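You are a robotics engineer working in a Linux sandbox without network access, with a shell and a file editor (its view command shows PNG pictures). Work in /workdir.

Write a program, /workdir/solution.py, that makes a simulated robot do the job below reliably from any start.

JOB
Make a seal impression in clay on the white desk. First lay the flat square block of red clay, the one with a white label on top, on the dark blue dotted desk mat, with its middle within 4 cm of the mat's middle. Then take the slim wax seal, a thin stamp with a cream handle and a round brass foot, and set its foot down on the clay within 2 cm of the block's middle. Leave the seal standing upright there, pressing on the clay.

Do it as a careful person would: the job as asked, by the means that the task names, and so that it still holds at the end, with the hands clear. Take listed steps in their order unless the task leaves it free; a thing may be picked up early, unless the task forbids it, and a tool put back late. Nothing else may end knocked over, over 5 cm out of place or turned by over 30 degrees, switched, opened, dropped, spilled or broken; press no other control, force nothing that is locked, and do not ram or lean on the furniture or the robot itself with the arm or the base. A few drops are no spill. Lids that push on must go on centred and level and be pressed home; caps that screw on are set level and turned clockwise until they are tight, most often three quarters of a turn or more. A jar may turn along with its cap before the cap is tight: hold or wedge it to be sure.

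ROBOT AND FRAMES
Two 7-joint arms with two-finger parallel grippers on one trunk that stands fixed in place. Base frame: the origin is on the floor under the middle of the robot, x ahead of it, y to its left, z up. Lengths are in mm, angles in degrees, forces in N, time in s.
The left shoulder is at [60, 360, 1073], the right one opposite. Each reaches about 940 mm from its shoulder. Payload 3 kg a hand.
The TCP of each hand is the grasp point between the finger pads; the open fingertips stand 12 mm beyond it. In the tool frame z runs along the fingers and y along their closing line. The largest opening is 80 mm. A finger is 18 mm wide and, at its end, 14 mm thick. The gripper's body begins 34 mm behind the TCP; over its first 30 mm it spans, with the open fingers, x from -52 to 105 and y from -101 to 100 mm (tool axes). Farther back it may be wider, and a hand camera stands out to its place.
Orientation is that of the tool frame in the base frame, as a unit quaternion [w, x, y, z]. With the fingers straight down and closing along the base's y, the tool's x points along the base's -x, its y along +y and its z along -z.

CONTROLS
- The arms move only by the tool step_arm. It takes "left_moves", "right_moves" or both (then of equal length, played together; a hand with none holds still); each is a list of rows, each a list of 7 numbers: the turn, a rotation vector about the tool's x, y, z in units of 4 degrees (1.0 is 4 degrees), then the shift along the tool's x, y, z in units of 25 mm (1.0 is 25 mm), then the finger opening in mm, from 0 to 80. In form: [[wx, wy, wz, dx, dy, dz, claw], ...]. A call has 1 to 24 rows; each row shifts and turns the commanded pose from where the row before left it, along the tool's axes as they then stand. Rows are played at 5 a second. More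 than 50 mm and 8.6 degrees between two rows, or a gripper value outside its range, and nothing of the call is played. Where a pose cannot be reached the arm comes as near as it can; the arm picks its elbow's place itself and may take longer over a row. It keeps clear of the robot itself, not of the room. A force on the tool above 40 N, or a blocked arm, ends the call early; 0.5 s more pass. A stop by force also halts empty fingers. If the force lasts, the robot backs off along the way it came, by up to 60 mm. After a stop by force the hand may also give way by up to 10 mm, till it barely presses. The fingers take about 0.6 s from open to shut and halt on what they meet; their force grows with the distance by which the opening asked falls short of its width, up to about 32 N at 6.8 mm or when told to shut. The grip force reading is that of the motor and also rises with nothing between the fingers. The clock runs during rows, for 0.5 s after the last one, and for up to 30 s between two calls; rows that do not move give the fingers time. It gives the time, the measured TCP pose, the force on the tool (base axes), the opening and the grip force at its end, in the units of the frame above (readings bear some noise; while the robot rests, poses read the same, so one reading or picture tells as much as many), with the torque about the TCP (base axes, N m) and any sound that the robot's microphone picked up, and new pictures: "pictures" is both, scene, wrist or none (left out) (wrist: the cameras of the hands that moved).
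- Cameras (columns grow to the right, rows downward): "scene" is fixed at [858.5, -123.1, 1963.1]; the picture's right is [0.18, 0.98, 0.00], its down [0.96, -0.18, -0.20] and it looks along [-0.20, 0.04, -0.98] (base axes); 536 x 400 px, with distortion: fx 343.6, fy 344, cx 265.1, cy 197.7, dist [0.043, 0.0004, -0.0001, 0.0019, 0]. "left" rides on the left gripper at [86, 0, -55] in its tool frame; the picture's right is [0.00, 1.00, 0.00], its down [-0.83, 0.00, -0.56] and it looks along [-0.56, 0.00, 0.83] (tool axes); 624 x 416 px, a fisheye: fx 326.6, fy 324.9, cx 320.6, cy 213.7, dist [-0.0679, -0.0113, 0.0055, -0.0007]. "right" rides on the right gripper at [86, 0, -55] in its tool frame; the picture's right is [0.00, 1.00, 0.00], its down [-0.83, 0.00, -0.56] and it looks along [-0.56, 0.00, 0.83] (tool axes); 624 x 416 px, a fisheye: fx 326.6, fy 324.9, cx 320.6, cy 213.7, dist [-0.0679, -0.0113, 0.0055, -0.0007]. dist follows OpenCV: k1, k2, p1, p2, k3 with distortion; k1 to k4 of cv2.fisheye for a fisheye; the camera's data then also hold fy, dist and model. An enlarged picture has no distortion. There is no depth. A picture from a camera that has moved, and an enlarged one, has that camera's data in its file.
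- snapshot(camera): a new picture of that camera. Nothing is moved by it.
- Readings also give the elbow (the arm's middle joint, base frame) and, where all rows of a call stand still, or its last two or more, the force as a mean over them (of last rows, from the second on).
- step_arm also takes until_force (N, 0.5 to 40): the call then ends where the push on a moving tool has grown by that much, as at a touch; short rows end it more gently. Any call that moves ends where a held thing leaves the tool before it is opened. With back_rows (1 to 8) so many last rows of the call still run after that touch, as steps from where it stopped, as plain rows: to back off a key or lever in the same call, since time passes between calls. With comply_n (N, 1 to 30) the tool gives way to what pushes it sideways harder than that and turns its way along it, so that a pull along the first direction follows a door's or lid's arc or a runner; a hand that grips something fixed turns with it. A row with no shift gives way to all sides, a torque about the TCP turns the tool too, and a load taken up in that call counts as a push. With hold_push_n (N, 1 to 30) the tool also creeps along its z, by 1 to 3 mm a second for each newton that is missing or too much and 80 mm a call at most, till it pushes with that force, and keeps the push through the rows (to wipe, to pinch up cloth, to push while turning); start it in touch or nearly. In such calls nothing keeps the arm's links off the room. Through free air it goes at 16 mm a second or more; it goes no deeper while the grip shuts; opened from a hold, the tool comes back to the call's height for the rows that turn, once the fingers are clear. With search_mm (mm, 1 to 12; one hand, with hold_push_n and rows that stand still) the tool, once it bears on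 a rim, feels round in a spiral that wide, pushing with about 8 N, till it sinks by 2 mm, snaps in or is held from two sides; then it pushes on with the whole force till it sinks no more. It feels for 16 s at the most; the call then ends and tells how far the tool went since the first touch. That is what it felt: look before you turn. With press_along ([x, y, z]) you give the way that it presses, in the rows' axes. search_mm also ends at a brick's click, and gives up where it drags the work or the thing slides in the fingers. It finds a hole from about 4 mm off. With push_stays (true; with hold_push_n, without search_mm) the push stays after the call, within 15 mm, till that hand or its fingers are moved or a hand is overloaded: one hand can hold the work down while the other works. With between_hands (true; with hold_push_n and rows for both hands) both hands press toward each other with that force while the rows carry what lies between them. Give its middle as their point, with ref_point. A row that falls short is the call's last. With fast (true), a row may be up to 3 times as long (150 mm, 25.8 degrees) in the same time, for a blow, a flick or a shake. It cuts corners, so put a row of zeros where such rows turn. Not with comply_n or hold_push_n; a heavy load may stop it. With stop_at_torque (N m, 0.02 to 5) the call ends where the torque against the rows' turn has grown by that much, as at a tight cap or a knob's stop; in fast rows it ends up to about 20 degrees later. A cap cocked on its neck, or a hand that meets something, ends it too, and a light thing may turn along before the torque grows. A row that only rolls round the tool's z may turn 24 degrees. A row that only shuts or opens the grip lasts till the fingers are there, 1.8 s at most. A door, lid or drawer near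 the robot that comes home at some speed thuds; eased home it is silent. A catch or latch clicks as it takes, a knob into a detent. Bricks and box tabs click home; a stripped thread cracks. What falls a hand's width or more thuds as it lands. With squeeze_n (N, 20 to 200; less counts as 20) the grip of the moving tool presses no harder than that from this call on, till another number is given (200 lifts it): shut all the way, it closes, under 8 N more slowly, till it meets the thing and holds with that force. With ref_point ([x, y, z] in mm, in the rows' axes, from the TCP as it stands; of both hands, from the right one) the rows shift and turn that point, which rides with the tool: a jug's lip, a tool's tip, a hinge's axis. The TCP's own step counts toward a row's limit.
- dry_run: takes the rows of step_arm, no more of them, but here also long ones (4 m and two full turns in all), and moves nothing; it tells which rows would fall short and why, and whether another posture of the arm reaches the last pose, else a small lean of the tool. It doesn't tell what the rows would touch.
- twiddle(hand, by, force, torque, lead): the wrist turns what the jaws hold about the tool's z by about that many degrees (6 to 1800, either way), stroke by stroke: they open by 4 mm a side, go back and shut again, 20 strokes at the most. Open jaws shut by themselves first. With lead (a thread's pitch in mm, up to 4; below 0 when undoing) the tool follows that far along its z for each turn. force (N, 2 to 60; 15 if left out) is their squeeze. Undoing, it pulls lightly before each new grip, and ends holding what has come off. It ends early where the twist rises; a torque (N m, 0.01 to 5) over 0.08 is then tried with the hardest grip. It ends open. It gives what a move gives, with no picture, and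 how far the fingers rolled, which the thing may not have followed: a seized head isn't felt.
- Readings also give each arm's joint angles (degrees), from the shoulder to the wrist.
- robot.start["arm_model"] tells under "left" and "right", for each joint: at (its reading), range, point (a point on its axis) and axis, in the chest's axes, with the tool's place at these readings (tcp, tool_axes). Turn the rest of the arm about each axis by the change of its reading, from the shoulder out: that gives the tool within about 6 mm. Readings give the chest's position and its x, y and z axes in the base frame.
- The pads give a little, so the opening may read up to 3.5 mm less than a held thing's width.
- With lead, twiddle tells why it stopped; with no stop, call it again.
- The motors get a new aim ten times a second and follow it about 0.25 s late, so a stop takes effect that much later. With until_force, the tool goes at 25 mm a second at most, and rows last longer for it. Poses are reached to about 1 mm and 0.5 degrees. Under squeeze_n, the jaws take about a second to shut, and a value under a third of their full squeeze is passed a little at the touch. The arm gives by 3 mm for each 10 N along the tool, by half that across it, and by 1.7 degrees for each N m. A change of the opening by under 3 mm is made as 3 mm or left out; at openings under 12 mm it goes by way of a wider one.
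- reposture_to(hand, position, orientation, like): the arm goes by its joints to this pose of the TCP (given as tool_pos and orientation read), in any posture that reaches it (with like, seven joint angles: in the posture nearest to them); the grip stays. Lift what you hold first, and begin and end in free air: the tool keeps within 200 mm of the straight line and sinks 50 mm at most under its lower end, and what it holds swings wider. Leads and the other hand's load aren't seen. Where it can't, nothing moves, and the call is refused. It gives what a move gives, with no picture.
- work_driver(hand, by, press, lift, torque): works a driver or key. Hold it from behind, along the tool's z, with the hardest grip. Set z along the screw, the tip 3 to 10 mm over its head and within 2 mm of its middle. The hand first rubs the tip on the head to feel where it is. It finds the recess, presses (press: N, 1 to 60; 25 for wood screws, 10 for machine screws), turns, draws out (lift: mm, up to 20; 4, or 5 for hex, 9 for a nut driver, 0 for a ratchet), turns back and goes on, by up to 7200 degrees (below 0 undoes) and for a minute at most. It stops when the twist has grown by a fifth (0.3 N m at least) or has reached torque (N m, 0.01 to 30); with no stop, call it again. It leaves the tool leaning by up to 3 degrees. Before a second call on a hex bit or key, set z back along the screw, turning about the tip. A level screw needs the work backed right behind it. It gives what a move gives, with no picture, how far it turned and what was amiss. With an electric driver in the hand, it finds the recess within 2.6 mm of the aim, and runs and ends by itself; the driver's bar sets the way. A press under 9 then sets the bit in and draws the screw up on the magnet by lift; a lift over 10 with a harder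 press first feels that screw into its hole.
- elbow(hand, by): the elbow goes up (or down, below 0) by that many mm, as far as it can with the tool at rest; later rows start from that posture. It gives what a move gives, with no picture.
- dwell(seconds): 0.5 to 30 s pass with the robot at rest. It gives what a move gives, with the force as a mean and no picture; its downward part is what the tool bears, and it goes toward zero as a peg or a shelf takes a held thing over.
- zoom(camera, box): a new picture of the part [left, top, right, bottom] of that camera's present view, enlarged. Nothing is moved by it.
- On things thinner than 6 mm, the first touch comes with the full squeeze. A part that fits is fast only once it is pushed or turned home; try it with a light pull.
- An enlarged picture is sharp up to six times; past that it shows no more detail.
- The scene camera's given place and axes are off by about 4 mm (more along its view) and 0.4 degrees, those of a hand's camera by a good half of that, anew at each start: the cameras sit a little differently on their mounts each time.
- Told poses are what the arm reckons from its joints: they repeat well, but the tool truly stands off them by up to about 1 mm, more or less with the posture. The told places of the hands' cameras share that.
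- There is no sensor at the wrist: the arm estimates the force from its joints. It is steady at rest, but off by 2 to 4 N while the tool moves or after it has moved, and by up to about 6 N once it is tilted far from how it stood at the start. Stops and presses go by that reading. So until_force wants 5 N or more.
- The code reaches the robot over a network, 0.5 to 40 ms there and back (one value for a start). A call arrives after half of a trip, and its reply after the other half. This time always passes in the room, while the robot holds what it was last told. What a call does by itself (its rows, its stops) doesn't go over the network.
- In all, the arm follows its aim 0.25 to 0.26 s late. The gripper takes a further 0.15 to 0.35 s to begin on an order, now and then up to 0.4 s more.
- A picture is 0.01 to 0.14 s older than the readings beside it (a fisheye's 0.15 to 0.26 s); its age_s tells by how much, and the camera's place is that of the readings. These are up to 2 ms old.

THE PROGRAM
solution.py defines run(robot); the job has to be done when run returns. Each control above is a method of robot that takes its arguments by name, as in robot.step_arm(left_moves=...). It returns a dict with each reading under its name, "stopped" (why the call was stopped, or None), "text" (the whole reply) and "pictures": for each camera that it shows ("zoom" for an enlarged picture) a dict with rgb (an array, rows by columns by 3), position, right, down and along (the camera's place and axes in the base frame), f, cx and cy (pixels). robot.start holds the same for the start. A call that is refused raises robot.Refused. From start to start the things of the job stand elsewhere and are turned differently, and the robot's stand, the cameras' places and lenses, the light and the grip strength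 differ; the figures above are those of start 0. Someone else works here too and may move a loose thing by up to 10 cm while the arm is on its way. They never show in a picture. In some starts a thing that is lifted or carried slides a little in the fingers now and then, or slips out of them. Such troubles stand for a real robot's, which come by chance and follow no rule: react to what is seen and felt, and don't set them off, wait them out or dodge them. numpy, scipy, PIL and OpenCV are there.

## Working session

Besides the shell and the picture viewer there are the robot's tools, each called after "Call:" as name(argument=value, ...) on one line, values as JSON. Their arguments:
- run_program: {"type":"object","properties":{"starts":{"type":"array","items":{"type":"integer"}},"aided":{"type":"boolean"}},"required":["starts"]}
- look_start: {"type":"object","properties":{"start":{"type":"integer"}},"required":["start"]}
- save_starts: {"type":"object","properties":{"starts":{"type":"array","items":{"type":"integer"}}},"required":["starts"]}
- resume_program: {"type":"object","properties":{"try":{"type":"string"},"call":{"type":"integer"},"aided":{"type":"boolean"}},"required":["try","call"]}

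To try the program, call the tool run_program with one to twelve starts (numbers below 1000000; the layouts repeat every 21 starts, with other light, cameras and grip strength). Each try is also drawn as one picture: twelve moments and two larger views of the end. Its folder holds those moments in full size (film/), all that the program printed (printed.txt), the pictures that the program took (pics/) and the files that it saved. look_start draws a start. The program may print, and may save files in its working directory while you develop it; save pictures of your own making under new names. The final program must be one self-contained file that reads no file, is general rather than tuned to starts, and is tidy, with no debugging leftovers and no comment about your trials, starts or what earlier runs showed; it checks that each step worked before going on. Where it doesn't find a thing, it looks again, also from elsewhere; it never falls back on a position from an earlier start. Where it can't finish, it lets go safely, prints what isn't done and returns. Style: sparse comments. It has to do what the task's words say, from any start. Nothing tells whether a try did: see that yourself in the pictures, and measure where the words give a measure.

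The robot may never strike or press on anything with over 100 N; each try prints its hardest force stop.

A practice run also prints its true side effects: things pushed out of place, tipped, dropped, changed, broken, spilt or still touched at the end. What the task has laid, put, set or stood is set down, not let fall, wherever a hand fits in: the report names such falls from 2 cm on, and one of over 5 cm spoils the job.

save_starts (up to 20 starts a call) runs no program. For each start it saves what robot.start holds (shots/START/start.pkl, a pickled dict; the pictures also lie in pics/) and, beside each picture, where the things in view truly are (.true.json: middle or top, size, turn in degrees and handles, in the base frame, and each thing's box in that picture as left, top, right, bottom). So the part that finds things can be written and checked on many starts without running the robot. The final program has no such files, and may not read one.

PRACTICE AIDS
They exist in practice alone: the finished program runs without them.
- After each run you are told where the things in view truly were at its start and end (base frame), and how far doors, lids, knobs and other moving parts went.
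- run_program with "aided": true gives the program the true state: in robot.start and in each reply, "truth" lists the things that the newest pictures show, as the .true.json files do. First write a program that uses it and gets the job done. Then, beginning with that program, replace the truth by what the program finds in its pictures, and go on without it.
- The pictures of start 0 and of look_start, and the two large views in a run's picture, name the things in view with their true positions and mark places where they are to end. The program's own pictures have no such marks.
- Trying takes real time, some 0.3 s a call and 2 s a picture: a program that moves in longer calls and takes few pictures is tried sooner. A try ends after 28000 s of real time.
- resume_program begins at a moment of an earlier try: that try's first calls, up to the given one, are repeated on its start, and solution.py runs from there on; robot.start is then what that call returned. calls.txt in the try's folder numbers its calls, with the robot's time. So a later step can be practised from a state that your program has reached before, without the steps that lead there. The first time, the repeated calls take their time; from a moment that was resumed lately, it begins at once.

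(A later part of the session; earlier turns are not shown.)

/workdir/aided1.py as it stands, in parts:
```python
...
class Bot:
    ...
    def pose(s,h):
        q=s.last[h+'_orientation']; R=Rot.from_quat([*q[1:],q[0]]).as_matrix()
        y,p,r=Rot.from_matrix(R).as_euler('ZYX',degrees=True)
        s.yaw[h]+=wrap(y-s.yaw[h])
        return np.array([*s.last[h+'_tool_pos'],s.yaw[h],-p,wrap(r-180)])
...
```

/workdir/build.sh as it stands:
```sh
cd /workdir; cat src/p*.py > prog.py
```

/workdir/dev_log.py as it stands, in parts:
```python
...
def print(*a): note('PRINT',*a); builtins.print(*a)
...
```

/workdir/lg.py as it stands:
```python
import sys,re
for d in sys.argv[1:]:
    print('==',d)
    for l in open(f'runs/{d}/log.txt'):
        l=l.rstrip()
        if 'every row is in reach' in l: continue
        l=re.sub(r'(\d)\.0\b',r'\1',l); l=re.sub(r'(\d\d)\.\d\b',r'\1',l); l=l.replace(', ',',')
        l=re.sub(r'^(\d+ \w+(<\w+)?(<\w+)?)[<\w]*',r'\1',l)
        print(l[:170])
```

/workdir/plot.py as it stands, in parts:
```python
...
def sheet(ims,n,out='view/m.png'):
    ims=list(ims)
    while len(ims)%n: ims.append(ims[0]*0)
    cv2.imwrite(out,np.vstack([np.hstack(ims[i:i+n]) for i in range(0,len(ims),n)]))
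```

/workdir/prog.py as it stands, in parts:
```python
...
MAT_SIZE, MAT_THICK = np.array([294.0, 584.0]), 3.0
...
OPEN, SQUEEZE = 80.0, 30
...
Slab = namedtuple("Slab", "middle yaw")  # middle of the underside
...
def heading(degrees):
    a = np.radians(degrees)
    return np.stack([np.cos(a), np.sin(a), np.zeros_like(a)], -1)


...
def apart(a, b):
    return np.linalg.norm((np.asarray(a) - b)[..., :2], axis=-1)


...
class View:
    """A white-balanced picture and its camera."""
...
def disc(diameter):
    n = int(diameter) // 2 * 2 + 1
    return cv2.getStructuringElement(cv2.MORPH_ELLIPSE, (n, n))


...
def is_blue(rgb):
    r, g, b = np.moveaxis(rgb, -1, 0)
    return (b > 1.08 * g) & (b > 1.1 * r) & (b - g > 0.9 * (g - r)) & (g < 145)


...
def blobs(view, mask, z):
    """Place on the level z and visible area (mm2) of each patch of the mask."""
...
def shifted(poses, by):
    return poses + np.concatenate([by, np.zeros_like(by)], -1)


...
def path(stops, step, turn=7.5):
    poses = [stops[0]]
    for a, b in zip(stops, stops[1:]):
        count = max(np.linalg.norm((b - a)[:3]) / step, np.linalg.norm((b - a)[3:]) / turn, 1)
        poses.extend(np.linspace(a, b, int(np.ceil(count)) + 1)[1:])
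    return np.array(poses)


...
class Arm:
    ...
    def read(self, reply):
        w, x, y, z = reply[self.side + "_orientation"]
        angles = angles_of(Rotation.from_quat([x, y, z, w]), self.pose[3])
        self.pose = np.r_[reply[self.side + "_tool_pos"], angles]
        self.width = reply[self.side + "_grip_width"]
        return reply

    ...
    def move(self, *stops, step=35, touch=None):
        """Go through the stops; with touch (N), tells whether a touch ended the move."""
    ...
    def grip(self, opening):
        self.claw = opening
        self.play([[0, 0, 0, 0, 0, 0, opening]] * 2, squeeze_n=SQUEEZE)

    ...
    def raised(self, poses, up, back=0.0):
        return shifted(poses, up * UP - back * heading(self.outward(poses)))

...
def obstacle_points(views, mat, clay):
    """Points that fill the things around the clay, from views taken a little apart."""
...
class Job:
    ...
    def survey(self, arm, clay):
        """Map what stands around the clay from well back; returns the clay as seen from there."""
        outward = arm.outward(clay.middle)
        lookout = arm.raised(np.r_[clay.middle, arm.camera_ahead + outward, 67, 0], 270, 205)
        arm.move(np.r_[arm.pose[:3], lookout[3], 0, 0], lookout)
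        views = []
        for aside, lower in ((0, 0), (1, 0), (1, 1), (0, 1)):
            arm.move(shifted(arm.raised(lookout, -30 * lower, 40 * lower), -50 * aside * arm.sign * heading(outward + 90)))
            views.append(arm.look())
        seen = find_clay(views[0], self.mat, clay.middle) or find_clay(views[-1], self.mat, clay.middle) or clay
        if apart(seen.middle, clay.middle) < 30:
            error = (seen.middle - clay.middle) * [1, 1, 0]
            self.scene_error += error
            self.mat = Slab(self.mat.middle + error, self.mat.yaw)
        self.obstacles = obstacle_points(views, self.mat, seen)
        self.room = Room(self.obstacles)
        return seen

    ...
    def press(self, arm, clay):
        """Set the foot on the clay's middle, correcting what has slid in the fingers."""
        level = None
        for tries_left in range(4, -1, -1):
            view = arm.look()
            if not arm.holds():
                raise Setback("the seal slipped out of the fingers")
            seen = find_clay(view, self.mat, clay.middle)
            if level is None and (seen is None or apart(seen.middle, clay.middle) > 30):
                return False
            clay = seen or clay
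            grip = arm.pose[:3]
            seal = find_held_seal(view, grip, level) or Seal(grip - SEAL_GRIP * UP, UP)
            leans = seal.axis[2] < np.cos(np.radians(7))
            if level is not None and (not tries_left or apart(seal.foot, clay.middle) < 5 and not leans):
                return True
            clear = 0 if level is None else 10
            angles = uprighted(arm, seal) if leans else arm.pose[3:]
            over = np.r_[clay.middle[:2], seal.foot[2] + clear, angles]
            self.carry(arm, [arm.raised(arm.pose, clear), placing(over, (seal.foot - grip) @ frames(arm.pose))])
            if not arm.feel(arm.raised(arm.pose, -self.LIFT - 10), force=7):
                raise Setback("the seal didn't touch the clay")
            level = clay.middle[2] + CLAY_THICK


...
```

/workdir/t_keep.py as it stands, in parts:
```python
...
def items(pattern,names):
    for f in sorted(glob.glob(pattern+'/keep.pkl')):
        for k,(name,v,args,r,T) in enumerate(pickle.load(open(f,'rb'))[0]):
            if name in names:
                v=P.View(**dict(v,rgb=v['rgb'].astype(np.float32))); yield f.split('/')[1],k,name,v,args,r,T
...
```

View /workdir/runs/010_start18/film.png

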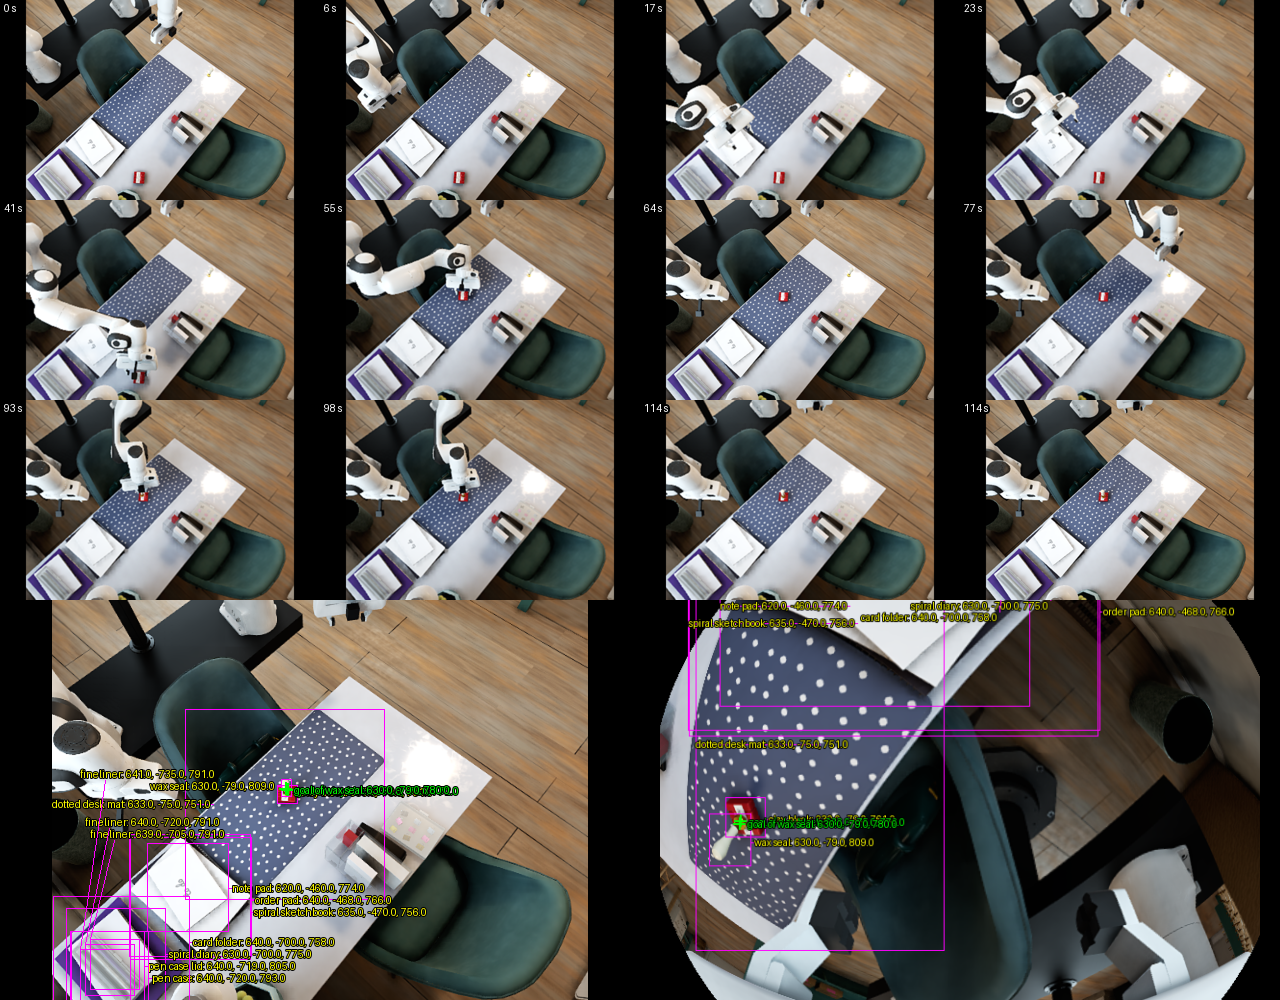

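```bash
cd /workdir; cat > brief.py <<'E'
import sys,re,glob,numpy as np
for d in sorted(sum((glob.glob('runs/'+a+'*') for a in sys.argv[1:]),[])):
    print('==',d); last={}
    for l in open(f'{d}/log.txt'):
        l=l.rstrip(); show=l.startswith('PRINT') or 'Error' in l or (l.strip().startswith('choose') and 'False' in l) or ('sound' in l) or ('stopped' in l and 'changed by as' not in l)
        if l.strip().startswith('choose') and 'False' not in l:
            n=int(l.split()[1]); show=n>60
        for n,p,y,t in re.findall(r'(clay|wax )\[([^\]]*)\]y(\S+?)t(\d+)',l):
            p=np.array(eval(p))
            if n in last and (np.linalg.norm(p-last[n][0])>4 or abs(int(t)-last[n][1])>3): show=True
            last[n]=p,int(t)
        if 'None' in l and 'find' in l: show=True
        if show:
            l=re.sub(r'(\d)\.0\b',r'\1',l); l=re.sub(r'(\d\d)\.\d\b',r'\1',l); l=l.replace(', ',','); l=re.sub(r' F \[[^\]]*\]','',l); l=l.replace('the force on the tool changed by as muc','')
            print(re.sub(r'^(\d+ \w+(<\w+)?(<\w+)?)[<\w]*',r'\1',l)[:190])
E
python brief.py 010_start4 010_start7
```

```text
== runs/010_start4
    choose 693 ([833,-367,766,384,6,0],[833,-367,766,384,6,0],21) 12
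    choose 693 ([833,-366,766,384,6,0],[833,-366,766,384,6,0],22) 0.8
    choose 81 ([630,-76,782,384,6.4,-0.2],[630,-76,782,384,6.4,-0.2],29) 0.3
25 move<carry<lay_clay 51 r [632,-75,783] [24,6.4,-0.3] w 56  clay[632,-76,775]y118.0t0 wax [542,354,790]y-12.0t0
26 move<feel<lay_clay 53 r [632,-75,769] [24,6.4,-0.2] w 56 stopped in row 5 (right hand):  clay[631,-76,761]y118.0t0 wax [542,354,790]y-12.0t0
    find_seal None 0
49 move<carry<move_seal 86 l [595,104,830] [144,-15,0.2] w 20  clay[631,-76,761]y118.0t0 wax [593,108,806]y-47.0t0
50 move<carry<move_seal 89 l [632,-71,850] [143,-15,0.2] w 20  clay[631,-76,761]y118.0t0 wax [630,-69,826]y-48.0t0
52 move<carry<press 92 l [635,-78,850] [143,-5.2,0.3] w 20  clay[631,-76,761]y118.0t0 wax [630,-74,827]y-49.0t10
53 move<feel<press 93 l [636,-79,834] [143,-5.3,0.3] w 20 stopped in row 6 (left hand): h clay[631,-76,761]y118.0t0 wax [630,-75,811]y-48.0t10
56 move<carry<press 97 l [634,-78,845] [143,-14,0.1] w 20  clay[631,-76,761]y118.0t0 wax [632,-76,821]y-48.0t1
57 move<feel<press 98 l [635,-78,833] [143,-14,0.1] w 20 stopped in row 5 (left hand): h clay[631,-76,761]y118.0t0 wax [633,-75,809]y-48.0t1
PRINT Done: the seal stands on the clay.
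== runs/010_start7
    choose 693 ([884,-340,768,312,22,0],[884,-340,768,312,22,0],20) 10
    choose 693 ([885,-342,768,312,22,0],[885,-342,768,312,22,0],21) 0.6
    choose 81 ([629,-76,784,312,22,0],[629,-76,784,312,22,0],27) 0.3
25 move<carry<lay_clay 50 r [627,-78,784] [312,22,0] w 55  clay[629,-79,774]y-48.0t0 wax [529,292,790]y-24.0t0
26 move<feel<lay_clay 51 r [628,-77,770] [312,22,-0] w 55 stopped in row 5 (right hand):  clay[629,-78,761]y-48.0t0 wax [529,292,790]y-24.0t0
    find_seal None 0
    find_clay None 0
49 move<carry<move_seal 83 l [627,-75,848] [142,-14,-0.2] w 22  clay[629,-78,761]y-48.0t0 wax [627,-77,819]y-51.0t2
52 move<feel<press 87 l [627,-73,837] [142,-14,-0.2] w 22 stopped in row 5 (left hand): h clay[629,-78,761]y-48.0t0 wax [627,-74,809]y-51.0t1
55 move<carry<press 90 l [630,-77,847] [142,-14,0.3] w 22  clay[629,-78,761]y-48.0t0 wax [630,-79,819]y-51.0t2
56 move<feel<press 92 l [631,-77,837] [142,-15,0.3] w 22 stopped in row 5 (left hand): h clay[629,-78,761]y-48.0t0 wax [631,-79,809]y-51.0t2
PRINT Done: the seal stands on the clay.
```

```bash
cd /workdir; python - <<'E'
p='src/p6_job.py'; s=open(p).read()
s=s.replace('''        arm.move(np.r_[arm.pose[:3], lookout[3], 0, 0], lookout)
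        views = []
        for aside, lower in ((0, 0), (1, 0), (1, 1), (0, 1)):
            arm.move(shifted(arm.raised(lookout, -30 * lower, 40 * lower), -50 * aside * arm.sign * heading(outward + 90)))
''','''        inward = -50 * arm.sign * heading(outward + 90)
        arm.move(np.r_[arm.pose[:3], lookout[3], 0, 0])
        views = []
        for aside, lower in ((0, 0), (1, 0), (1, 1), (0, 1)):
            arm.move(shifted(arm.raised(lookout, -30 * lower, 40 * lower), aside * inward))
''')
s=s.replace('''            leans = seal.axis[2] < np.cos(np.radians(7))
            if level is not None and (not tries_left or apart(seal.foot, clay.middle) < 5 and not leans):
                return True
''','''            leans = seal.axis[2] < np.cos(np.radians(14 if level is None else 7))
            if level is not None and (not tries_left or apart(seal.foot, clay.middle) < 8 and not leans):
                arm.move(arm.raised(arm.pose, -3))
                arm.move(arm.raised(arm.pose, 2))
                arm.grip(OPEN)
                return True
''')
open(p,'w').write(s)
E
sh build.sh; cat prog.py dev_log.py > solution.py; python - <<'E'
import sys; sys.path.insert(0,'/workdir')
import prog as P, numpy as np
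from t_keep import items
for run,k,name,v,args,r,T in items('runs/010_start4',('find_clay',)):
    if v.fisheye: break
vs=[P.View(**dict(vars(v),rgb=np.full_like(v.rgb,100),position=v.position+[0,10*k,0])) for k in range(4)]
print(P.obstacle_points(vs,P.Slab(*args[0]),P.Slab(*r)).shape)
E
```

```text
Traceback (most recent call last):
  File "<stdin>", line 7, in <module>
  File "/workdir/prog.py", line 535, in obstacle_points
    on_mat = over_mat(mat, view.on_level(view.project(points), DESK), -18)
                           ~~~~~~~~~~~~~^^^^^^^^^^^^^^^^^^^^^^^^^^^^
  File "/workdir/prog.py", line 120, in on_level
    rays = self.rays(pixels)
  File "/workdir/prog.py", line 116, in rays
    flat = undistort(flat.reshape(-1, 1, 2), np.eye(3), np.array(self.dist, float)).reshape(flat.shape)
           ^^^^^^^^^^^^^^^^^^^^^^^^^^^^^^^^^^^^^^^^^^^^^^^^^^^^^^^^^^^^^^^^^^^^^^^^^^^^^^^^
AttributeError: 'NoneType' object has no attribute 'reshape'
```

Call:
run_program(starts=[0,8,10,13], aided=true)

```text
start 0: the program ran to its end; ended at 388 s after 290 calls; force stops 0; side effects: none; picture: runs/011_start0/film.png
truly, at the start (base frame, mm): clay block middle [871.0, -327.0, 758.0], turned 29.0 degrees; dotted desk mat middle [633.0, -25.0, 751.0], turned 180.0 degrees; wax seal middle [895.0, 421.0, 790.0], turned 57.0 degrees; sliding window middle [496.0, -937.0, 1087.0], slid to 0.0 (shut 0.0, open 450.0); painted stone middle [185.0, -872.0, 769.0], turned 180.0 degrees; pen case lid middle [640.0, -670.0, 805.0], turned to -0.0 degrees (shut 0.0, open 110.0); fineliner middle [639.0, -655.0, 791.0], turned -177.0 degrees; fineliner middle [640.0, -670.0, 791.0], turned -177.0 degrees; pen case middle [640.0, -670.0, 793.0], turned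 -177.0 degrees; fineliner middle [641.0, -685.0, 791.0], turned -177.0 degrees; spiral diary middle [630.0, -650.0, 775.0], turned 176.0 degrees; card folder middle [640.0, -650.0, 758.0], turned -178.0 degrees; staple box middle [870.0, -20.0, 794.0], turned 180.0 degrees; market leaflet middle [-40.0, -812.0, 883.0], its own corners [[20.0, -782.0, 797.0], [-100.0, -782.0, 797.0], [-100.0, -819.0, 976.0], [20.0, -819.0, 976.0]], 21% lying open; binder clip middle [933.0, 160.0, 756.0], turned -158.0 degrees; note pad middle [620.0, -410.0, 774.0], turned 171.0 degrees
truly, at the end (base frame, mm): clay block middle [628.0, -22.0, 761.0], turned 29.0 degrees; dotted desk mat middle [633.0, -25.0, 751.0], turned 180.0 degrees; wax seal middle [889.0, 423.0, 790.0], turned 57.0 degrees; note pad middle [620.0, -410.0, 774.0], turned 171.0 degrees; order pad middle [640.0, -418.0, 766.0], turned -176.0 degrees; spiral sketchbook middle [635.0, -420.0, 756.0], turned 177.0 degrees; fineliner middle [639.0, -655.0, 791.0], turned -177.0 degrees; spiral diary middle [630.0, -650.0, 775.0], turned 176.0 degrees; pen case lid middle [640.0, -670.0, 805.0], turned to -0.0 degrees (shut 0.0, open 110.0); fineliner middle [640.0, -670.0, 791.0], turned -177.0 degrees; pen case middle [640.0, -670.0, 793.0], turned -177.0 degrees; card folder middle [640.0, -650.0, 758.0], turned -178.0 degrees; fineliner middle [641.0, -685.0, 791.0], turned -177.0 degrees
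truly, parts that move: sliding window slides from 0 (shut) to 450 (open) mm: 0 at the start, 0 to 0 on the way, 0 at the end; pen case lid turns from 0 (shut) to 110 (open) degrees: -0 at the start, -0 to -0 on the way, -0 at the end; desk lamp power button slides from 0 (shut) to 2 (open) mm: -0 at the start, -0 to -0 on the way, -0 at the end; stapler arm turns from 0 (shut) to 6 (open) degrees: -0 at the start, -0 to -0 on the way, -0 at the end; clip case lid turns from 0 (shut) to 110 (open) degrees: -0 at the start, -0 to -0 on the way, -0 at the end
Setback: the rows must be a list of 1 to 24 entries
Setback: the rows must be a list of 1 to 24 entries
Setback: the rows must be a list of 1 to 24 entries
Setback: the rows must be a list of 1 to 24 entries
Setback: the rows must be a list of 1 to 24 entries
Setback: the rows must be a list of 1 to 24 entries
Setback: the rows must be a list of 1 to 24 entries
Setback: the rows must be a list of 1 to 24 entries
Setback: the rows must be a list of 1 to 24 entries
Setback: the rows must be a list of 1 to 24 entries
Setback: the rows must be a list of 1 to 24 entries
Setback: the rows must be a list of 1 to 24 entries
Setback: the rows must be a list of 1 to 24 entries
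Not done: the seal is not on the clay

start 8: the program ran to its end; ended at 129 s after 83 calls; force stops 0; side effects: none; picture: runs/011_start8/film.png
truly, at the start (base frame, mm): clay block middle [911.0, -455.0, 758.0], turned 114.0 degrees; dotted desk mat middle [633.0, -125.0, 751.0], turned 180.0 degrees; wax seal middle [606.0, 296.0, 790.0], turned -79.0 degrees; note pad middle [620.0, -510.0, 774.0], turned 171.0 degrees; order pad middle [640.0, -518.0, 766.0], turned -176.0 degrees; spiral sketchbook middle [635.0, -520.0, 756.0], turned 177.0 degrees
truly, at the end (base frame, mm): clay block middle [634.0, -127.0, 761.0], turned 128.0 degrees; dotted desk mat middle [633.0, -125.0, 751.0], turned -180.0 degrees; wax seal middle [634.0, -127.0, 809.0], turned -112.0 degrees; note pad middle [620.0, -510.0, 774.0], turned 171.0 degrees; order pad middle [640.0, -518.0, 766.0], turned -176.0 degrees; spiral sketchbook middle [635.0, -520.0, 756.0], turned 177.0 degrees
truly, parts that move: pen case lid turns from 0 (shut) to 110 (open) degrees: -0 at the start, -0 to -0 on the way, -0 at the end; stapler arm turns from 0 (shut) to 6 (open) degrees: -0 at the start, -0 to -0 on the way, -0 at the end; desk lamp power button slides from 0 (shut) to 2 (open) mm: -0 at the start, -0 to -0 on the way, -0 at the end; clip case lid turns from 0 (shut) to 110 (open) degrees: -0 at the start, -0 to -0 on the way, -0 at the end
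Setback: the right arm was stopped in row 8 (right hand): the held thing left the tool; the commanded pose is now the measured one
Done: the seal stands on the clay.

start 10: the program ran to its end; ended at 103 s after 67 calls; force stops 0; side effects: none; picture: runs/011_start10/film.png
truly, at the start (base frame, mm): clay block middle [871.0, -409.0, 758.0], turned -127.0 degrees; dotted desk mat middle [633.0, -75.0, 751.0], turned 180.0 degrees; wax seal middle [694.0, 239.0, 790.0], turned -96.0 degrees; note pad middle [620.0, -460.0, 774.0], turned 171.0 degrees; order pad middle [640.0, -468.0, 766.0], turned -176.0 degrees; spiral sketchbook middle [635.0, -470.0, 756.0], turned 177.0 degrees; staple box middle [870.0, -70.0, 794.0], turned 180.0 degrees; fineliner middle [639.0, -705.0, 791.0], turned -177.0 degrees; spiral diary middle [630.0, -700.0, 775.0], turned 176.0 degrees; pen case lid middle [640.0, -719.0, 805.0], turned to -0.0 degrees (shut 0.0, open 110.0); fineliner middle [640.0, -720.0, 791.0], turned -177.0 degrees; pen case middle [640.0, -720.0, 793.0], turned -177.0 degrees
truly, at the end (base frame, mm): clay block middle [629.0, -76.0, 761.0], turned -127.0 degrees; dotted desk mat middle [633.0, -75.0, 751.0], turned -180.0 degrees; wax seal middle [626.0, -74.0, 809.0], turned -123.0 degrees; note pad middle [620.0, -460.0, 774.0], turned 171.0 degrees; order pad middle [640.0, -468.0, 766.0], turned -176.0 degrees; spiral sketchbook middle [635.0, -470.0, 756.0], turned 177.0 degrees; fineliner middle [639.0, -705.0, 791.0], turned -177.0 degrees; spiral diary middle [630.0, -700.0, 775.0], turned 176.0 degrees; pen case lid middle [640.0, -719.0, 805.0], turned to -0.0 degrees (shut 0.0, open 110.0); fineliner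 middle [640.0, -720.0, 791.0], turned -177.0 degrees; pen case middle [640.0, -720.0, 793.0], turned -177.0 degrees; card folder middle [640.0, -700.0, 758.0], turned -178.0 degrees; fineliner middle [641.0, -735.0, 791.0], turned -177.0 degrees
truly, parts that move: pen case lid turns from 0 (shut) to 110 (open) degrees: -0 at the start, -0 to -0 on the way, -0 at the end; desk lamp power button slides from 0 (shut) to 2 (open) mm: -0 at the start, -0 to -0 on the way, -0 at the end; stapler arm turns from 0 (shut) to 6 (open) degrees: -0 at the start, -0 to -0 on the way, -0 at the end; clip case lid turns from 0 (shut) to 110 (open) degrees: -0 at the start, -0 to -0 on the way, -0 at the end
Done: the seal stands on the clay.

start 13: the program ran to its end; ended at 174 s after 128 calls; force stops 0; side effects: none; picture: runs/011_start13/film.png
truly, at the start (base frame, mm): clay block middle [907.0, -363.0, 758.0], turned 73.0 degrees; dotted desk mat middle [633.0, -25.0, 751.0], turned 180.0 degrees; wax seal middle [798.0, 401.0, 790.0], turned -142.0 degrees; sliding window middle [496.0, -937.0, 1087.0], slid to 0.0 (shut 0.0, open 450.0); painted stone middle [185.0, -872.0, 769.0], turned 180.0 degrees; pen case lid middle [640.0, -670.0, 805.0], turned to -0.0 degrees (shut 0.0, open 110.0); fineliner middle [639.0, -655.0, 791.0], turned -177.0 degrees; fineliner middle [640.0, -670.0, 791.0], turned -177.0 degrees; fineliner middle [641.0, -685.0, 791.0], turned -177.0 degrees; pen case middle [640.0, -670.0, 793.0], turned -177.0 degrees; spiral diary middle [630.0, -650.0, 775.0], turned 176.0 degrees; card folder middle [640.0, -650.0, 758.0], turned -178.0 degrees; staple box middle [870.0, -20.0, 794.0], turned 180.0 degrees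; market leaflet middle [-40.0, -812.0, 883.0], its own corners [[20.0, -782.0, 797.0], [-100.0, -782.0, 797.0], [-100.0, -819.0, 976.0], [20.0, -819.0, 976.0]], 21% lying open; binder clip middle [935.0, 130.0, 756.0], turned 158.0 degrees; stapler arm middle [933.0, 34.0, 792.0], turned to -0.0 degrees (shut 0.0, open 6.0)
truly, at the end (base frame, mm): clay block middle [907.0, -363.0, 758.0], turned 73.0 degrees; dotted desk mat middle [633.0, -25.0, 751.0], turned 180.0 degrees; wax seal middle [798.0, 401.0, 790.0], turned -142.0 degrees; note pad middle [620.0, -410.0, 774.0], turned 171.0 degrees; order pad middle [640.0, -418.0, 766.0], turned -176.0 degrees; spiral sketchbook middle [635.0, -420.0, 756.0], turned 177.0 degrees; fineliner middle [639.0, -655.0, 791.0], turned -177.0 degrees; spiral diary middle [630.0, -650.0, 775.0], turned 176.0 degrees; pen case lid middle [640.0, -670.0, 805.0], turned to -0.0 degrees (shut 0.0, open 110.0); fineliner middle [640.0, -670.0, 791.0], turned -177.0 degrees; pen case middle [640.0, -670.0, 793.0], turned -177.0 degrees; card folder middle [640.0, -650.0, 758.0], turned -178.0 degrees; fineliner middle [641.0, -685.0, 791.0], turned -177.0 degrees
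truly, parts that move: sliding window slides from 0 (shut) to 450 (open) mm: 0 at the start, 0 to 0 on the way, 0 at the end; pen case lid turns from 0 (shut) to 110 (open) degrees: -0 at the start, -0 to -0 on the way, -0 at the end; stapler arm turns from 0 (shut) to 6 (open) degrees: -0 at the start, -0 to -0 on the way, -0 at the end
Setback: the mat is not to be seen
Setback: the mat is not to be seen
Setback: the mat is not to be seen
Setback: the mat is not to be seen
Setback: the mat is not to be seen
Setback: the mat is not to be seen
Setback: the mat is not to be seen
Setback: the mat is not to be seen
Setback: the mat is not to be seen
Setback: the mat is not to be seen
Setback: the mat is not to be seen
Setback: the mat is not to be seen
Setback: the mat is not to be seen
Setback: the mat is not to be seen
Not done: the clay is not on the mat's middle and the seal is not on it
```

```bash
cd /workdir; python brief.py 011
```

```text
== runs/011_start0
    choose 693 ([869,-324,768,389,22,0],[869,-324,768,389,22,0],34) 9
    choose 693 ([869,-326,768,388,22,0],[869,-326,768,388,22,0],33) 0.5
    choose 81 ([628,-22,783,388,22,-0.2],[628,-22,783,388,22,-0.2],28) 0.2
25 move<carry<lay_clay 49 r [627,-23,783] [28,22,-0.3] w 55  clay[628,-23,774]y29.0t0 wax [895,421,790]y57.0t0
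26 move<feel<lay_clay 50 r [627,-22,770] [28,22,-0.2] w 55 stopped in row 5 (right hand):  clay[628,-22,761]y29.0t0 wax [895,421,790]y57.0t0
    find_seal None 0
    find_clay None 0.1
PRINT Setback: the rows must be a list of 1 to 24 entries
    find_seal None 0
    find_clay None 0.1
PRINT Setback: the rows must be a list of 1 to 24 entries
    find_seal None 0
    find_clay None 0.1
PRINT Setback: the rows must be a list of 1 to 24 entries
    find_seal None 0
    find_clay None 0.1
PRINT Setback: the rows must be a list of 1 to 24 entries
    find_seal None 0
    find_clay None 0.1
PRINT Setback: the rows must be a list of 1 to 24 entries
    find_seal None 0
    find_clay None 0.1
PRINT Setback: the rows must be a list of 1 to 24 entries
    find_seal None 0
    find_clay None 0
PRINT Setback: the rows must be a list of 1 to 24 entries
    find_seal None 0
    find_clay None 0.1
PRINT Setback: the rows must be a list of 1 to 24 entries
    find_seal None 0
    find_clay None 0
PRINT Setback: the rows must be a list of 1 to 24 entries
    find_seal None 0
    find_clay None 0
PRINT Setback: the rows must be a list of 1 to 24 entries
    find_seal None 0
    find_clay None 0.1
PRINT Setback: the rows must be a list of 1 to 24 entries
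    find_seal None 0
    find_clay None 0.1
PRINT Setback: the rows must be a list of 1 to 24 entries
    find_seal None 0
    find_clay None 0.1
PRINT Setback: the rows must be a list of 1 to 24 entries
PRINT Not done: the seal is not on the clay
== runs/011_start10
    choose 693 ([868,-407,768,322,22,0],[868,-407,768,322,22,0],12) 8.5
    choose 693 ([870,-407,768,322,22,0],[870,-407,768,322,22,0],12) 0.6
    choose 81 ([629,-75,784,322,22,0.1],[629,-75,784,322,22,0.1],21) 0.5
24 move<carry<lay_clay 47 r [627,-75,783] [322,22,-0] w 55  clay[629,-76,773]y-127.0t0 wax [694,239,790]y-96.0t0
25 move<feel<lay_clay 48 r [627,-75,770] [322,22,0.1] w 55 stopped in row 5 (right hand):  clay[628,-76,761]y-127.0t0 wax [694,239,790]y-96.0t0
    find_seal None 0
48 move<carry<move_seal 81 l [628,-71,848] [143,-15,-0] w 20  clay[629,-76,761]y-127.0t0 wax [627,-71,824]y-122.0t1
51 move<feel<press 85 l [628,-75,832] [143,-15,-0.1] w 20 stopped in row 6 (left hand): h clay[629,-76,761]y-127.0t0 wax [627,-74,809]y-122.0t0
    find_clay None 0.1
    find_clay None 0.1
    find_clay None 0.1
    find_clay None 0.1
    find_clay None 0.1
    find_clay None 0.1
PRINT Done: the seal stands on the clay.
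== runs/011_start13
    find_mat None 0.3
    find_mat None 0.3
    find_mat None 0.3
PRINT Setback: the mat is not to be seen
    find_mat None 0.1
    find_mat None 0.1
    find_mat None 0.2
PRINT Setback: the mat is not to be seen
    find_mat None 0.3
    find_mat None 0.4
    find_mat None 0.2
PRINT Setback: the mat is not to be seen
    find_mat None 0.2
    find_mat None 0.3
    find_mat None 0.2
PRINT Setback: the mat is not to be seen
    find_mat None 0.3
    find_mat None 0.3
    find_mat None 0.2
PRINT Setback: the mat is not to be seen
    find_mat None 0.2
    find_mat None 0.2
    find_mat None 0.4
PRINT Setback: the mat is not to be seen
    find_mat None 0.4
    find_mat None 0.3
    find_mat None 0.2
PRINT Setback: the mat is not to be seen
    find_mat None 0.3
    find_mat None 0.3
    find_mat None 0.2
PRINT Setback: the mat is not to be seen
    find_mat None 0.2
    find_mat None 0.3
    find_mat None 0.2
PRINT Setback: the mat is not to be seen
    find_mat None 0.3
    find_mat None 0.3
    find_mat None 0.3
PRINT Setback: the mat is not to be seen
    find_mat None 0.3
    find_mat None 0.3
    find_mat None 0.3
PRINT Setback: the mat is not to be seen
    find_mat None 0.2
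    find_mat None 0.2
    find_mat None 0.2
PRINT Setback: the mat is not to be seen
    find_mat None 0.3
    find_mat None 0.2
    find_mat None 0.2
PRINT Setback: the mat is not to be seen
    find_mat None 0.2
    find_mat None 0.2
    find_mat None 0.2
PRINT Setback: the mat is not to be seen
PRINT Not done: the clay is not on the mat's middle and the seal is not on it
== runs/011_start8
    choose 693 ([915,-455,768,309,42,0],[915,-455,768,309,42,0],24) 9.7
    choose 693 ([913,-458,768,309,38,0],[913,-458,768,309,38,0],25) 0.7
23 grip<take<lay_clay 44 r [913,-457,768] [309,38,-0] w 55  clay[915,-460,758]y129.0t0 wax [606,296,790]y-79.0t0
    choose 81 ([634,-129,784,309,38,-0],[634,-129,784,309,38,-0],23) 0.3
25 move<carry<lay_clay 46 r [824,-355,785] [309,38,0.2] w 40 stopped in row 8 (right hand): the held thing left the tool; the comma clay[860,-395,758]y128.0t0 wax [606,296,790]y-79.0t0
PRINT Setback: the right arm was stopped in row 8 (right hand): the held thing left the tool; the commanded pose is now the measured one
    choose 693 ([864,-395,768,307,22,0],[864,-395,768,307,22,0],16) 0.4
    choose 693 ([861,-398,768,307,22,0],[861,-398,768,307,22,0],13) 0.5
    choose 81 ([635,-130,783,308,21,-0.2],[635,-130,783,308,21,-0.2],26) 0.2
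43 move<carry<lay_clay 73 r [636,-129,783] [308,22,-0.3] w 55  clay[634,-127,769]y128.0t7 wax [606,296,790]y-79.0t0
44 move<feel<lay_clay 74 r [636,-130,777] [308,22,-0.2] w 55 stopped in row 3 (right hand):  clay[634,-127,764]y128.0t7 wax [606,296,790]y-79.0t0
46 grip<lay_clay 76 r [636,-130,777] [308,22,-0.2] w 79  clay[634,-127,761]y128.0t0 wax [606,296,790]y-79.0t0
    find_seal None 0
    find_clay None 0
67 move<carry<move_seal 108 l [641,-128,850] [140,-15,-0] w 21  clay[634,-127,761]y128.0t0 wax [644,-131,820]y-112.0t8
69 move<carry<press 110 l [623,-115,850] [140,-15,0] w 21  clay[634,-127,761]y128.0t0 wax [626,-119,820]y-112.0t8
70 move<feel<press 112 l [623,-115,840] [140,-15,0] w 21 stopped in row 5 (left hand): h clay[634,-127,761]y128.0t0 wax [626,-119,810]y-112.0t8
73 move<carry<press 115 l [635,-126,851] [140,-6.8,0.2] w 21  clay[634,-127,761]y128.0t0 wax [635,-126,821]y-112.0t2
74 move<feel<press 117 l [636,-126,839] [140,-6.9,0.2] w 21 stopped in row 5 (left hand): h clay[634,-127,761]y128.0t0 wax [635,-126,809]y-112.0t2
PRINT Done: the seal stands on the clay.
```

```bash
cd /workdir; python - <<'E'
import sys; sys.path.insert(0,'/workdir')
import prog as P, numpy as np, cv2, plot
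from t_keep import items
ims=[]
for run,k,name,v,args,r,T in items('runs/011_start13',('find_mat',)):
    if k<3:
        im=np.uint8(v.rgb.clip(0,255))[...,::-1].copy()
        g=cv2.morphologyEx(cv2.GaussianBlur(v.rgb, (0, 0), 0.7), cv2.MORPH_OPEN, P.disc(7))
        b=cv2.morphologyEx(P.is_blue(g).astype(np.uint8), cv2.MORPH_OPEN, P.disc(5))
        print([(p.round(),round(a/P.MAT_SIZE.prod(),2)) for p,a in P.blobs(v,b,750) if a>5000])
        m=im.copy(); m[b>0]=(255,0,0); ims.append(np.vstack([im,m]))
plot.sheet(ims,3)
E
python lg.py 011_start13 | head -14; python lg.py 011_start10 | tail -32
```

```text
[(array([-287., -773.,  750.]), np.float64(0.06)), (array([ 308., -894.,  750.]), np.float64(0.05)), (array([ 632., -111.,  750.]), np.float64(0.73)), (array([ 676., -633.,  750.]), np.float64(0.15)), (array([ 590., -751.,  750.]), np.float64(0.04))]
[(array([-287., -773.,  750.]), np.float64(0.06)), (array([ 632., -101.,  750.]), np.float64(0.76)), (array([ 676., -633.,  750.]), np.float64(0.15)), (array([ 592., -752.,  750.]), np.float64(0.04))]
[(array([-287., -773.,  750.]), np.float64(0.06)), (array([ 632., -100.,  750.]), np.float64(0.77)), (array([ 677., -634.,  750.]), np.float64(0.15)), (array([ 592., -752.,  750.]), np.float64(0.04))]
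== 011_start13
1 move<travel<withdraw 2.6 l [459,380,990] [180,-0.1,0] F [1.4,0.2,-0.7] w 80  clay[907,-363,758]y73.0t0 wax [798,401,790]y-142.0t0
2 move<travel<withdraw 5.8 r [460,-379,990] [180,-0,0] F [0.3,0.4,-1.3] w 80  clay[907,-363,758]y73.0t0 wax [798,401,790]y-142.0t0
3 locate_mat snapshot clay[907,-363,758]y73.0t0 wax [798,401,790]y-142.0t0
    find_mat None 0.3
4 move<travel<locate_mat 7.7 l [429,469,989] [180,-0,0] F [1,-0.3,-0.5] w 80  clay[907,-363,758]y73.0t0 wax [798,401,790]y-142.0t0
5 move<travel<locate_mat 9.4 r [430,-470,990] [180,-0,-0.1] F [0.4,0.8,-1.1] w 80  clay[907,-363,758]y73.0t0 wax [798,401,790]y-142.0t0
6 locate_mat snapshot clay[907,-363,758]y73.0t0 wax [798,401,790]y-142.0t0
    find_mat None 0.3
7 move<travel<locate_mat 11 l [399,560,990] [180,-0,0] F [0.1,-0.4,0.2] w 80  clay[907,-363,758]y73.0t0 wax [798,401,790]y-142.0t0
8 move<travel<locate_mat 13 r [399,-560,990] [180,-0,0] F [0.6,2.2,-1.2] w 80  clay[907,-363,758]y73.0t0 wax [798,401,790]y-142.0t0
9 locate_mat snapshot clay[907,-363,758]y73.0t0 wax [798,401,790]y-142.0t0
    find_mat None 0.3
PRINT Setback: the mat is not to be seen
    find_clay [[630,-76,753],-36] 0.1
    find_held_seal [[631,-73,781],[-0.1,0,1]] 0.2
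50 move<carry<press 83 l [627,-75,847] [143,-15,-0] F [-0.8,1.2,-0.5] w 20  clay[629,-76,761]y-127.0t0 wax [627,-74,824]y-122.0t0
51 move<feel<press 85 l [628,-75,832] [143,-15,-0.1] F [-1.1,2.2,1.2] w 20 stopped in row 6 (left hand): the force on the tool changed by as much clay[629,-76,761]y-127.0
52 move<feel<press 86 l [627,-75,832] [143,-15,-0.1] F [-1.2,2.4,1.2] w 20 stopped in row 3 (left hand): the force on the tool changed by as much clay[629,-76,761]y-127.0
53 look<press<move_seal 87 l [627,-75,832] [142,-15,-0.1] F [-1.3,2.3,0.9] w 20  clay[629,-76,761]y-127.0t0 wax [627,-74,809]y-122.0t0
    find_clay [[630,-76,753],-37] 0.2
    find_held_seal [[626,-74,769],[0,-0,1]] 0.1
54 move<press<move_seal 88 l [628,-75,832] [142,-15,0] F [-2.1,2.9,5.5] w 20  clay[629,-76,761]y-127.0t0 wax [627,-75,809]y-122.0t0
55 move<press<move_seal 89 l [628,-75,832] [142,-15,0] F [-1,2.4,3.1] w 20  clay[629,-76,761]y-127.0t0 wax [627,-75,809]y-122.0t0
56 grip<press<move_seal 91 l [627,-74,831] [142,-15,0] F [-0.1,1,0.7] w 79  clay[629,-76,761]y-127.0t0 wax [626,-74,809]y-123.0t0
57 move<withdraw<move_seal 92 l [627,-75,873] [142,-15,0] F [-2.3,0.9,-0.9] w 79  clay[629,-76,761]y-127.0t0 wax [626,-74,809]y-123.0t0
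58 move<travel<withdraw 97 l [459,378,992] [142,0.3,-0.3] F [0.4,1.8,1] w 79  clay[629,-76,761]y-127.0t0 wax [626,-74,809]y-123.0t0
59 locate_mat snapshot clay[629,-76,761]y-127.0t0 wax [626,-74,809]y-123.0t0
    find_mat [[628,-75,750],0] 0.2
    find_clay None 0.1
60 views<search zoom clay[629,-76,761]y-127.0t0 wax [626,-74,809]y-123.0t0
    find_clay None 0.1
61 views<search zoom clay[629,-76,761]y-127.0t0 wax [626,-74,809]y-123.0t0
    find_clay None 0.1
62 views<search zoom clay[629,-76,761]y-127.0t0 wax [626,-74,809]y-123.0t0
    find_clay None 0.1
63 views<search zoom clay[629,-76,761]y-127.0t0 wax [626,-74,809]y-123.0t0
    find_clay None 0.1
64 move<travel<views 99 l [588,325,990] [180,-0.1,0.3] F [0.3,1.1,0.8] w 79  clay[629,-76,761]y-127.0t0 wax [626,-74,809]y-123.0t0
65 look<views<search 100 l [588,325,989] [180,-0.1,0.3] F [0.3,1.3,0.5] w 79  clay[629,-76,761]y-127.0t0 wax [626,-74,809]y-123.0t0
    find_clay [[630,-69,753],-36] 0.6
66 move<travel<withdraw 103 l [459,379,990] [180,0.2,-0.1] F [0,2.8,0.4] w 79  clay[629,-76,761]y-127.0t0 wax [626,-74,809]y-123.0t0
67 views<search zoom clay[629,-76,761]y-127.0t0 wax [626,-74,809]y-123.0t0
    find_clay None 0.1
    find_seal [[624,-69,769],[0,0,1]] 0.3
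PRINT Done: the seal stands on the clay.
```

View /workdir/view/m.png

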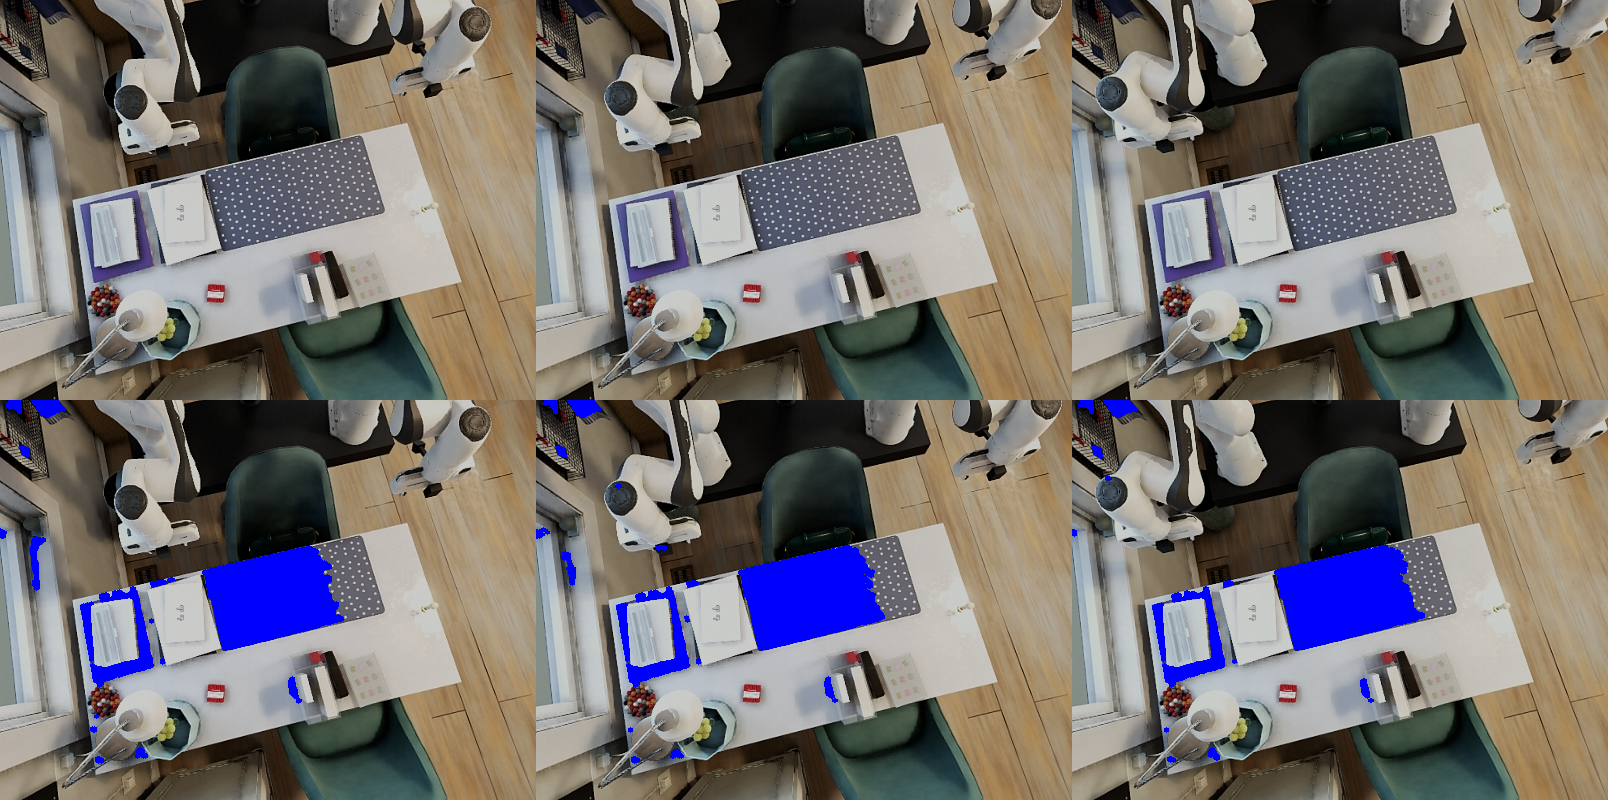

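Call:
save_starts(starts=[40,41,42,43,44,45,46,47,48,49,50,51,52,53,54,55,56,57,58,59])

```text
shots/40: start.pkl, pics/000_scene.true.json, pics/000_right.true.json, pics/000_left.true.json
shots/41: start.pkl, pics/000_scene.true.json, pics/000_right.true.json, pics/000_left.true.json
shots/42: start.pkl, pics/000_scene.true.json, pics/000_right.true.json, pics/000_left.true.json
shots/43: start.pkl, pics/000_scene.true.json, pics/000_right.true.json, pics/000_left.true.json
shots/44: start.pkl, pics/000_scene.true.json, pics/000_right.true.json, pics/000_left.true.json
shots/45: start.pkl, pics/000_scene.true.json, pics/000_right.true.json, pics/000_left.true.json
shots/46: start.pkl, pics/000_scene.true.json, pics/000_right.true.json, pics/000_left.true.json
shots/47: start.pkl, pics/000_scene.true.json, pics/000_right.true.json, pics/000_left.true.json
shots/48: start.pkl, pics/000_scene.true.json, pics/000_right.true.json, pics/000_left.true.json
shots/49: start.pkl, pics/000_scene.true.json, pics/000_right.true.json, pics/000_left.true.json
shots/50: start.pkl, pics/000_scene.true.json, pics/000_right.true.json, pics/000_left.true.json
shots/51: start.pkl, pics/000_scene.true.json, pics/000_right.true.json, pics/000_left.true.json
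shots/52: start.pkl, pics/000_scene.true.json, pics/000_right.true.json, pics/000_left.true.json
shots/53: start.pkl, pics/000_scene.true.json, pics/000_right.true.json, pics/000_left.true.json
shots/54: start.pkl, pics/000_scene.true.json, pics/000_right.true.json, pics/000_left.true.json
shots/55: start.pkl, pics/000_scene.true.json, pics/000_right.true.json, pics/000_left.true.json
shots/56: start.pkl, pics/000_scene.true.json, pics/000_right.true.json, pics/000_left.true.json
shots/57: start.pkl, pics/000_scene.true.json, pics/000_right.true.json, pics/000_left.true.json
shots/58: start.pkl, pics/000_scene.true.json, pics/000_right.true.json, pics/000_left.true.json
shots/59: start.pkl, pics/000_scene.true.json, pics/000_right.true.json, pics/000_left.true.json
```

Call:
save_starts(starts=[60,61,62,63,64,65,66,67,68,69,70,71,72,73,74,75,76,77,78,79])

```text
shots/60: start.pkl, pics/000_scene.true.json, pics/000_right.true.json, pics/000_left.true.json
shots/61: start.pkl, pics/000_scene.true.json, pics/000_right.true.json, pics/000_left.true.json
shots/62: start.pkl, pics/000_scene.true.json, pics/000_right.true.json, pics/000_left.true.json
shots/63: start.pkl, pics/000_scene.true.json, pics/000_right.true.json, pics/000_left.true.json
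shots/64: start.pkl, pics/000_scene.true.json, pics/000_right.true.json, pics/000_left.true.json
shots/65: start.pkl, pics/000_scene.true.json, pics/000_right.true.json, pics/000_left.true.json
shots/66: start.pkl, pics/000_scene.true.json, pics/000_right.true.json, pics/000_left.true.json
shots/67: start.pkl, pics/000_scene.true.json, pics/000_right.true.json, pics/000_left.true.json
shots/68: start.pkl, pics/000_scene.true.json, pics/000_right.true.json, pics/000_left.true.json
shots/69: start.pkl, pics/000_scene.true.json, pics/000_right.true.json, pics/000_left.true.json
shots/70: start.pkl, pics/000_scene.true.json, pics/000_right.true.json, pics/000_left.true.json
shots/71: start.pkl, pics/000_scene.true.json, pics/000_right.true.json, pics/000_left.true.json
shots/72: start.pkl, pics/000_scene.true.json, pics/000_right.true.json, pics/000_left.true.json
shots/73: start.pkl, pics/000_scene.true.json, pics/000_right.true.json, pics/000_left.true.json
shots/74: start.pkl, pics/000_scene.true.json, pics/000_right.true.json, pics/000_left.true.json
shots/75: start.pkl, pics/000_scene.true.json, pics/000_right.true.json, pics/000_left.true.json
shots/76: start.pkl, pics/000_scene.true.json, pics/000_right.true.json, pics/000_left.true.json
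shots/77: start.pkl, pics/000_scene.true.json, pics/000_right.true.json, pics/000_left.true.json
shots/78: start.pkl, pics/000_scene.true.json, pics/000_right.true.json, pics/000_left.true.json
shots/79: start.pkl, pics/000_scene.true.json, pics/000_right.true.json, pics/000_left.true.json
```

Call:
save_starts(starts=[80,81,82,83,84,85,86,87,88,89,90,91,92,93,94,95,96,97,98,99])

```text
shots/80: start.pkl, pics/000_scene.true.json, pics/000_right.true.json, pics/000_left.true.json
shots/81: start.pkl, pics/000_scene.true.json, pics/000_right.true.json, pics/000_left.true.json
shots/82: start.pkl, pics/000_scene.true.json, pics/000_right.true.json, pics/000_left.true.json
shots/83: start.pkl, pics/000_scene.true.json, pics/000_right.true.json, pics/000_left.true.json
shots/84: start.pkl, pics/000_scene.true.json, pics/000_right.true.json, pics/000_left.true.json
shots/85: start.pkl, pics/000_scene.true.json, pics/000_right.true.json, pics/000_left.true.json
shots/86: start.pkl, pics/000_scene.true.json, pics/000_right.true.json, pics/000_left.true.json
shots/87: start.pkl, pics/000_scene.true.json, pics/000_right.true.json, pics/000_left.true.json
shots/88: start.pkl, pics/000_scene.true.json, pics/000_right.true.json, pics/000_left.true.json
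shots/89: start.pkl, pics/000_scene.true.json, pics/000_right.true.json, pics/000_left.true.json
shots/90: start.pkl, pics/000_scene.true.json, pics/000_right.true.json, pics/000_left.true.json
shots/91: start.pkl, pics/000_scene.true.json, pics/000_right.true.json, pics/000_left.true.json
shots/92: start.pkl, pics/000_scene.true.json, pics/000_right.true.json, pics/000_left.true.json
shots/93: start.pkl, pics/000_scene.true.json, pics/000_right.true.json, pics/000_left.true.json
shots/94: start.pkl, pics/000_scene.true.json, pics/000_right.true.json, pics/000_left.true.json
shots/95: start.pkl, pics/000_scene.true.json, pics/000_right.true.json, pics/000_left.true.json
shots/96: start.pkl, pics/000_scene.true.json, pics/000_right.true.json, pics/000_left.true.json
shots/97: start.pkl, pics/000_scene.true.json, pics/000_right.true.json, pics/000_left.true.json
shots/98: start.pkl, pics/000_scene.true.json, pics/000_right.true.json, pics/000_left.true.json
shots/99: start.pkl, pics/000_scene.true.json, pics/000_right.true.json, pics/000_left.true.json
```

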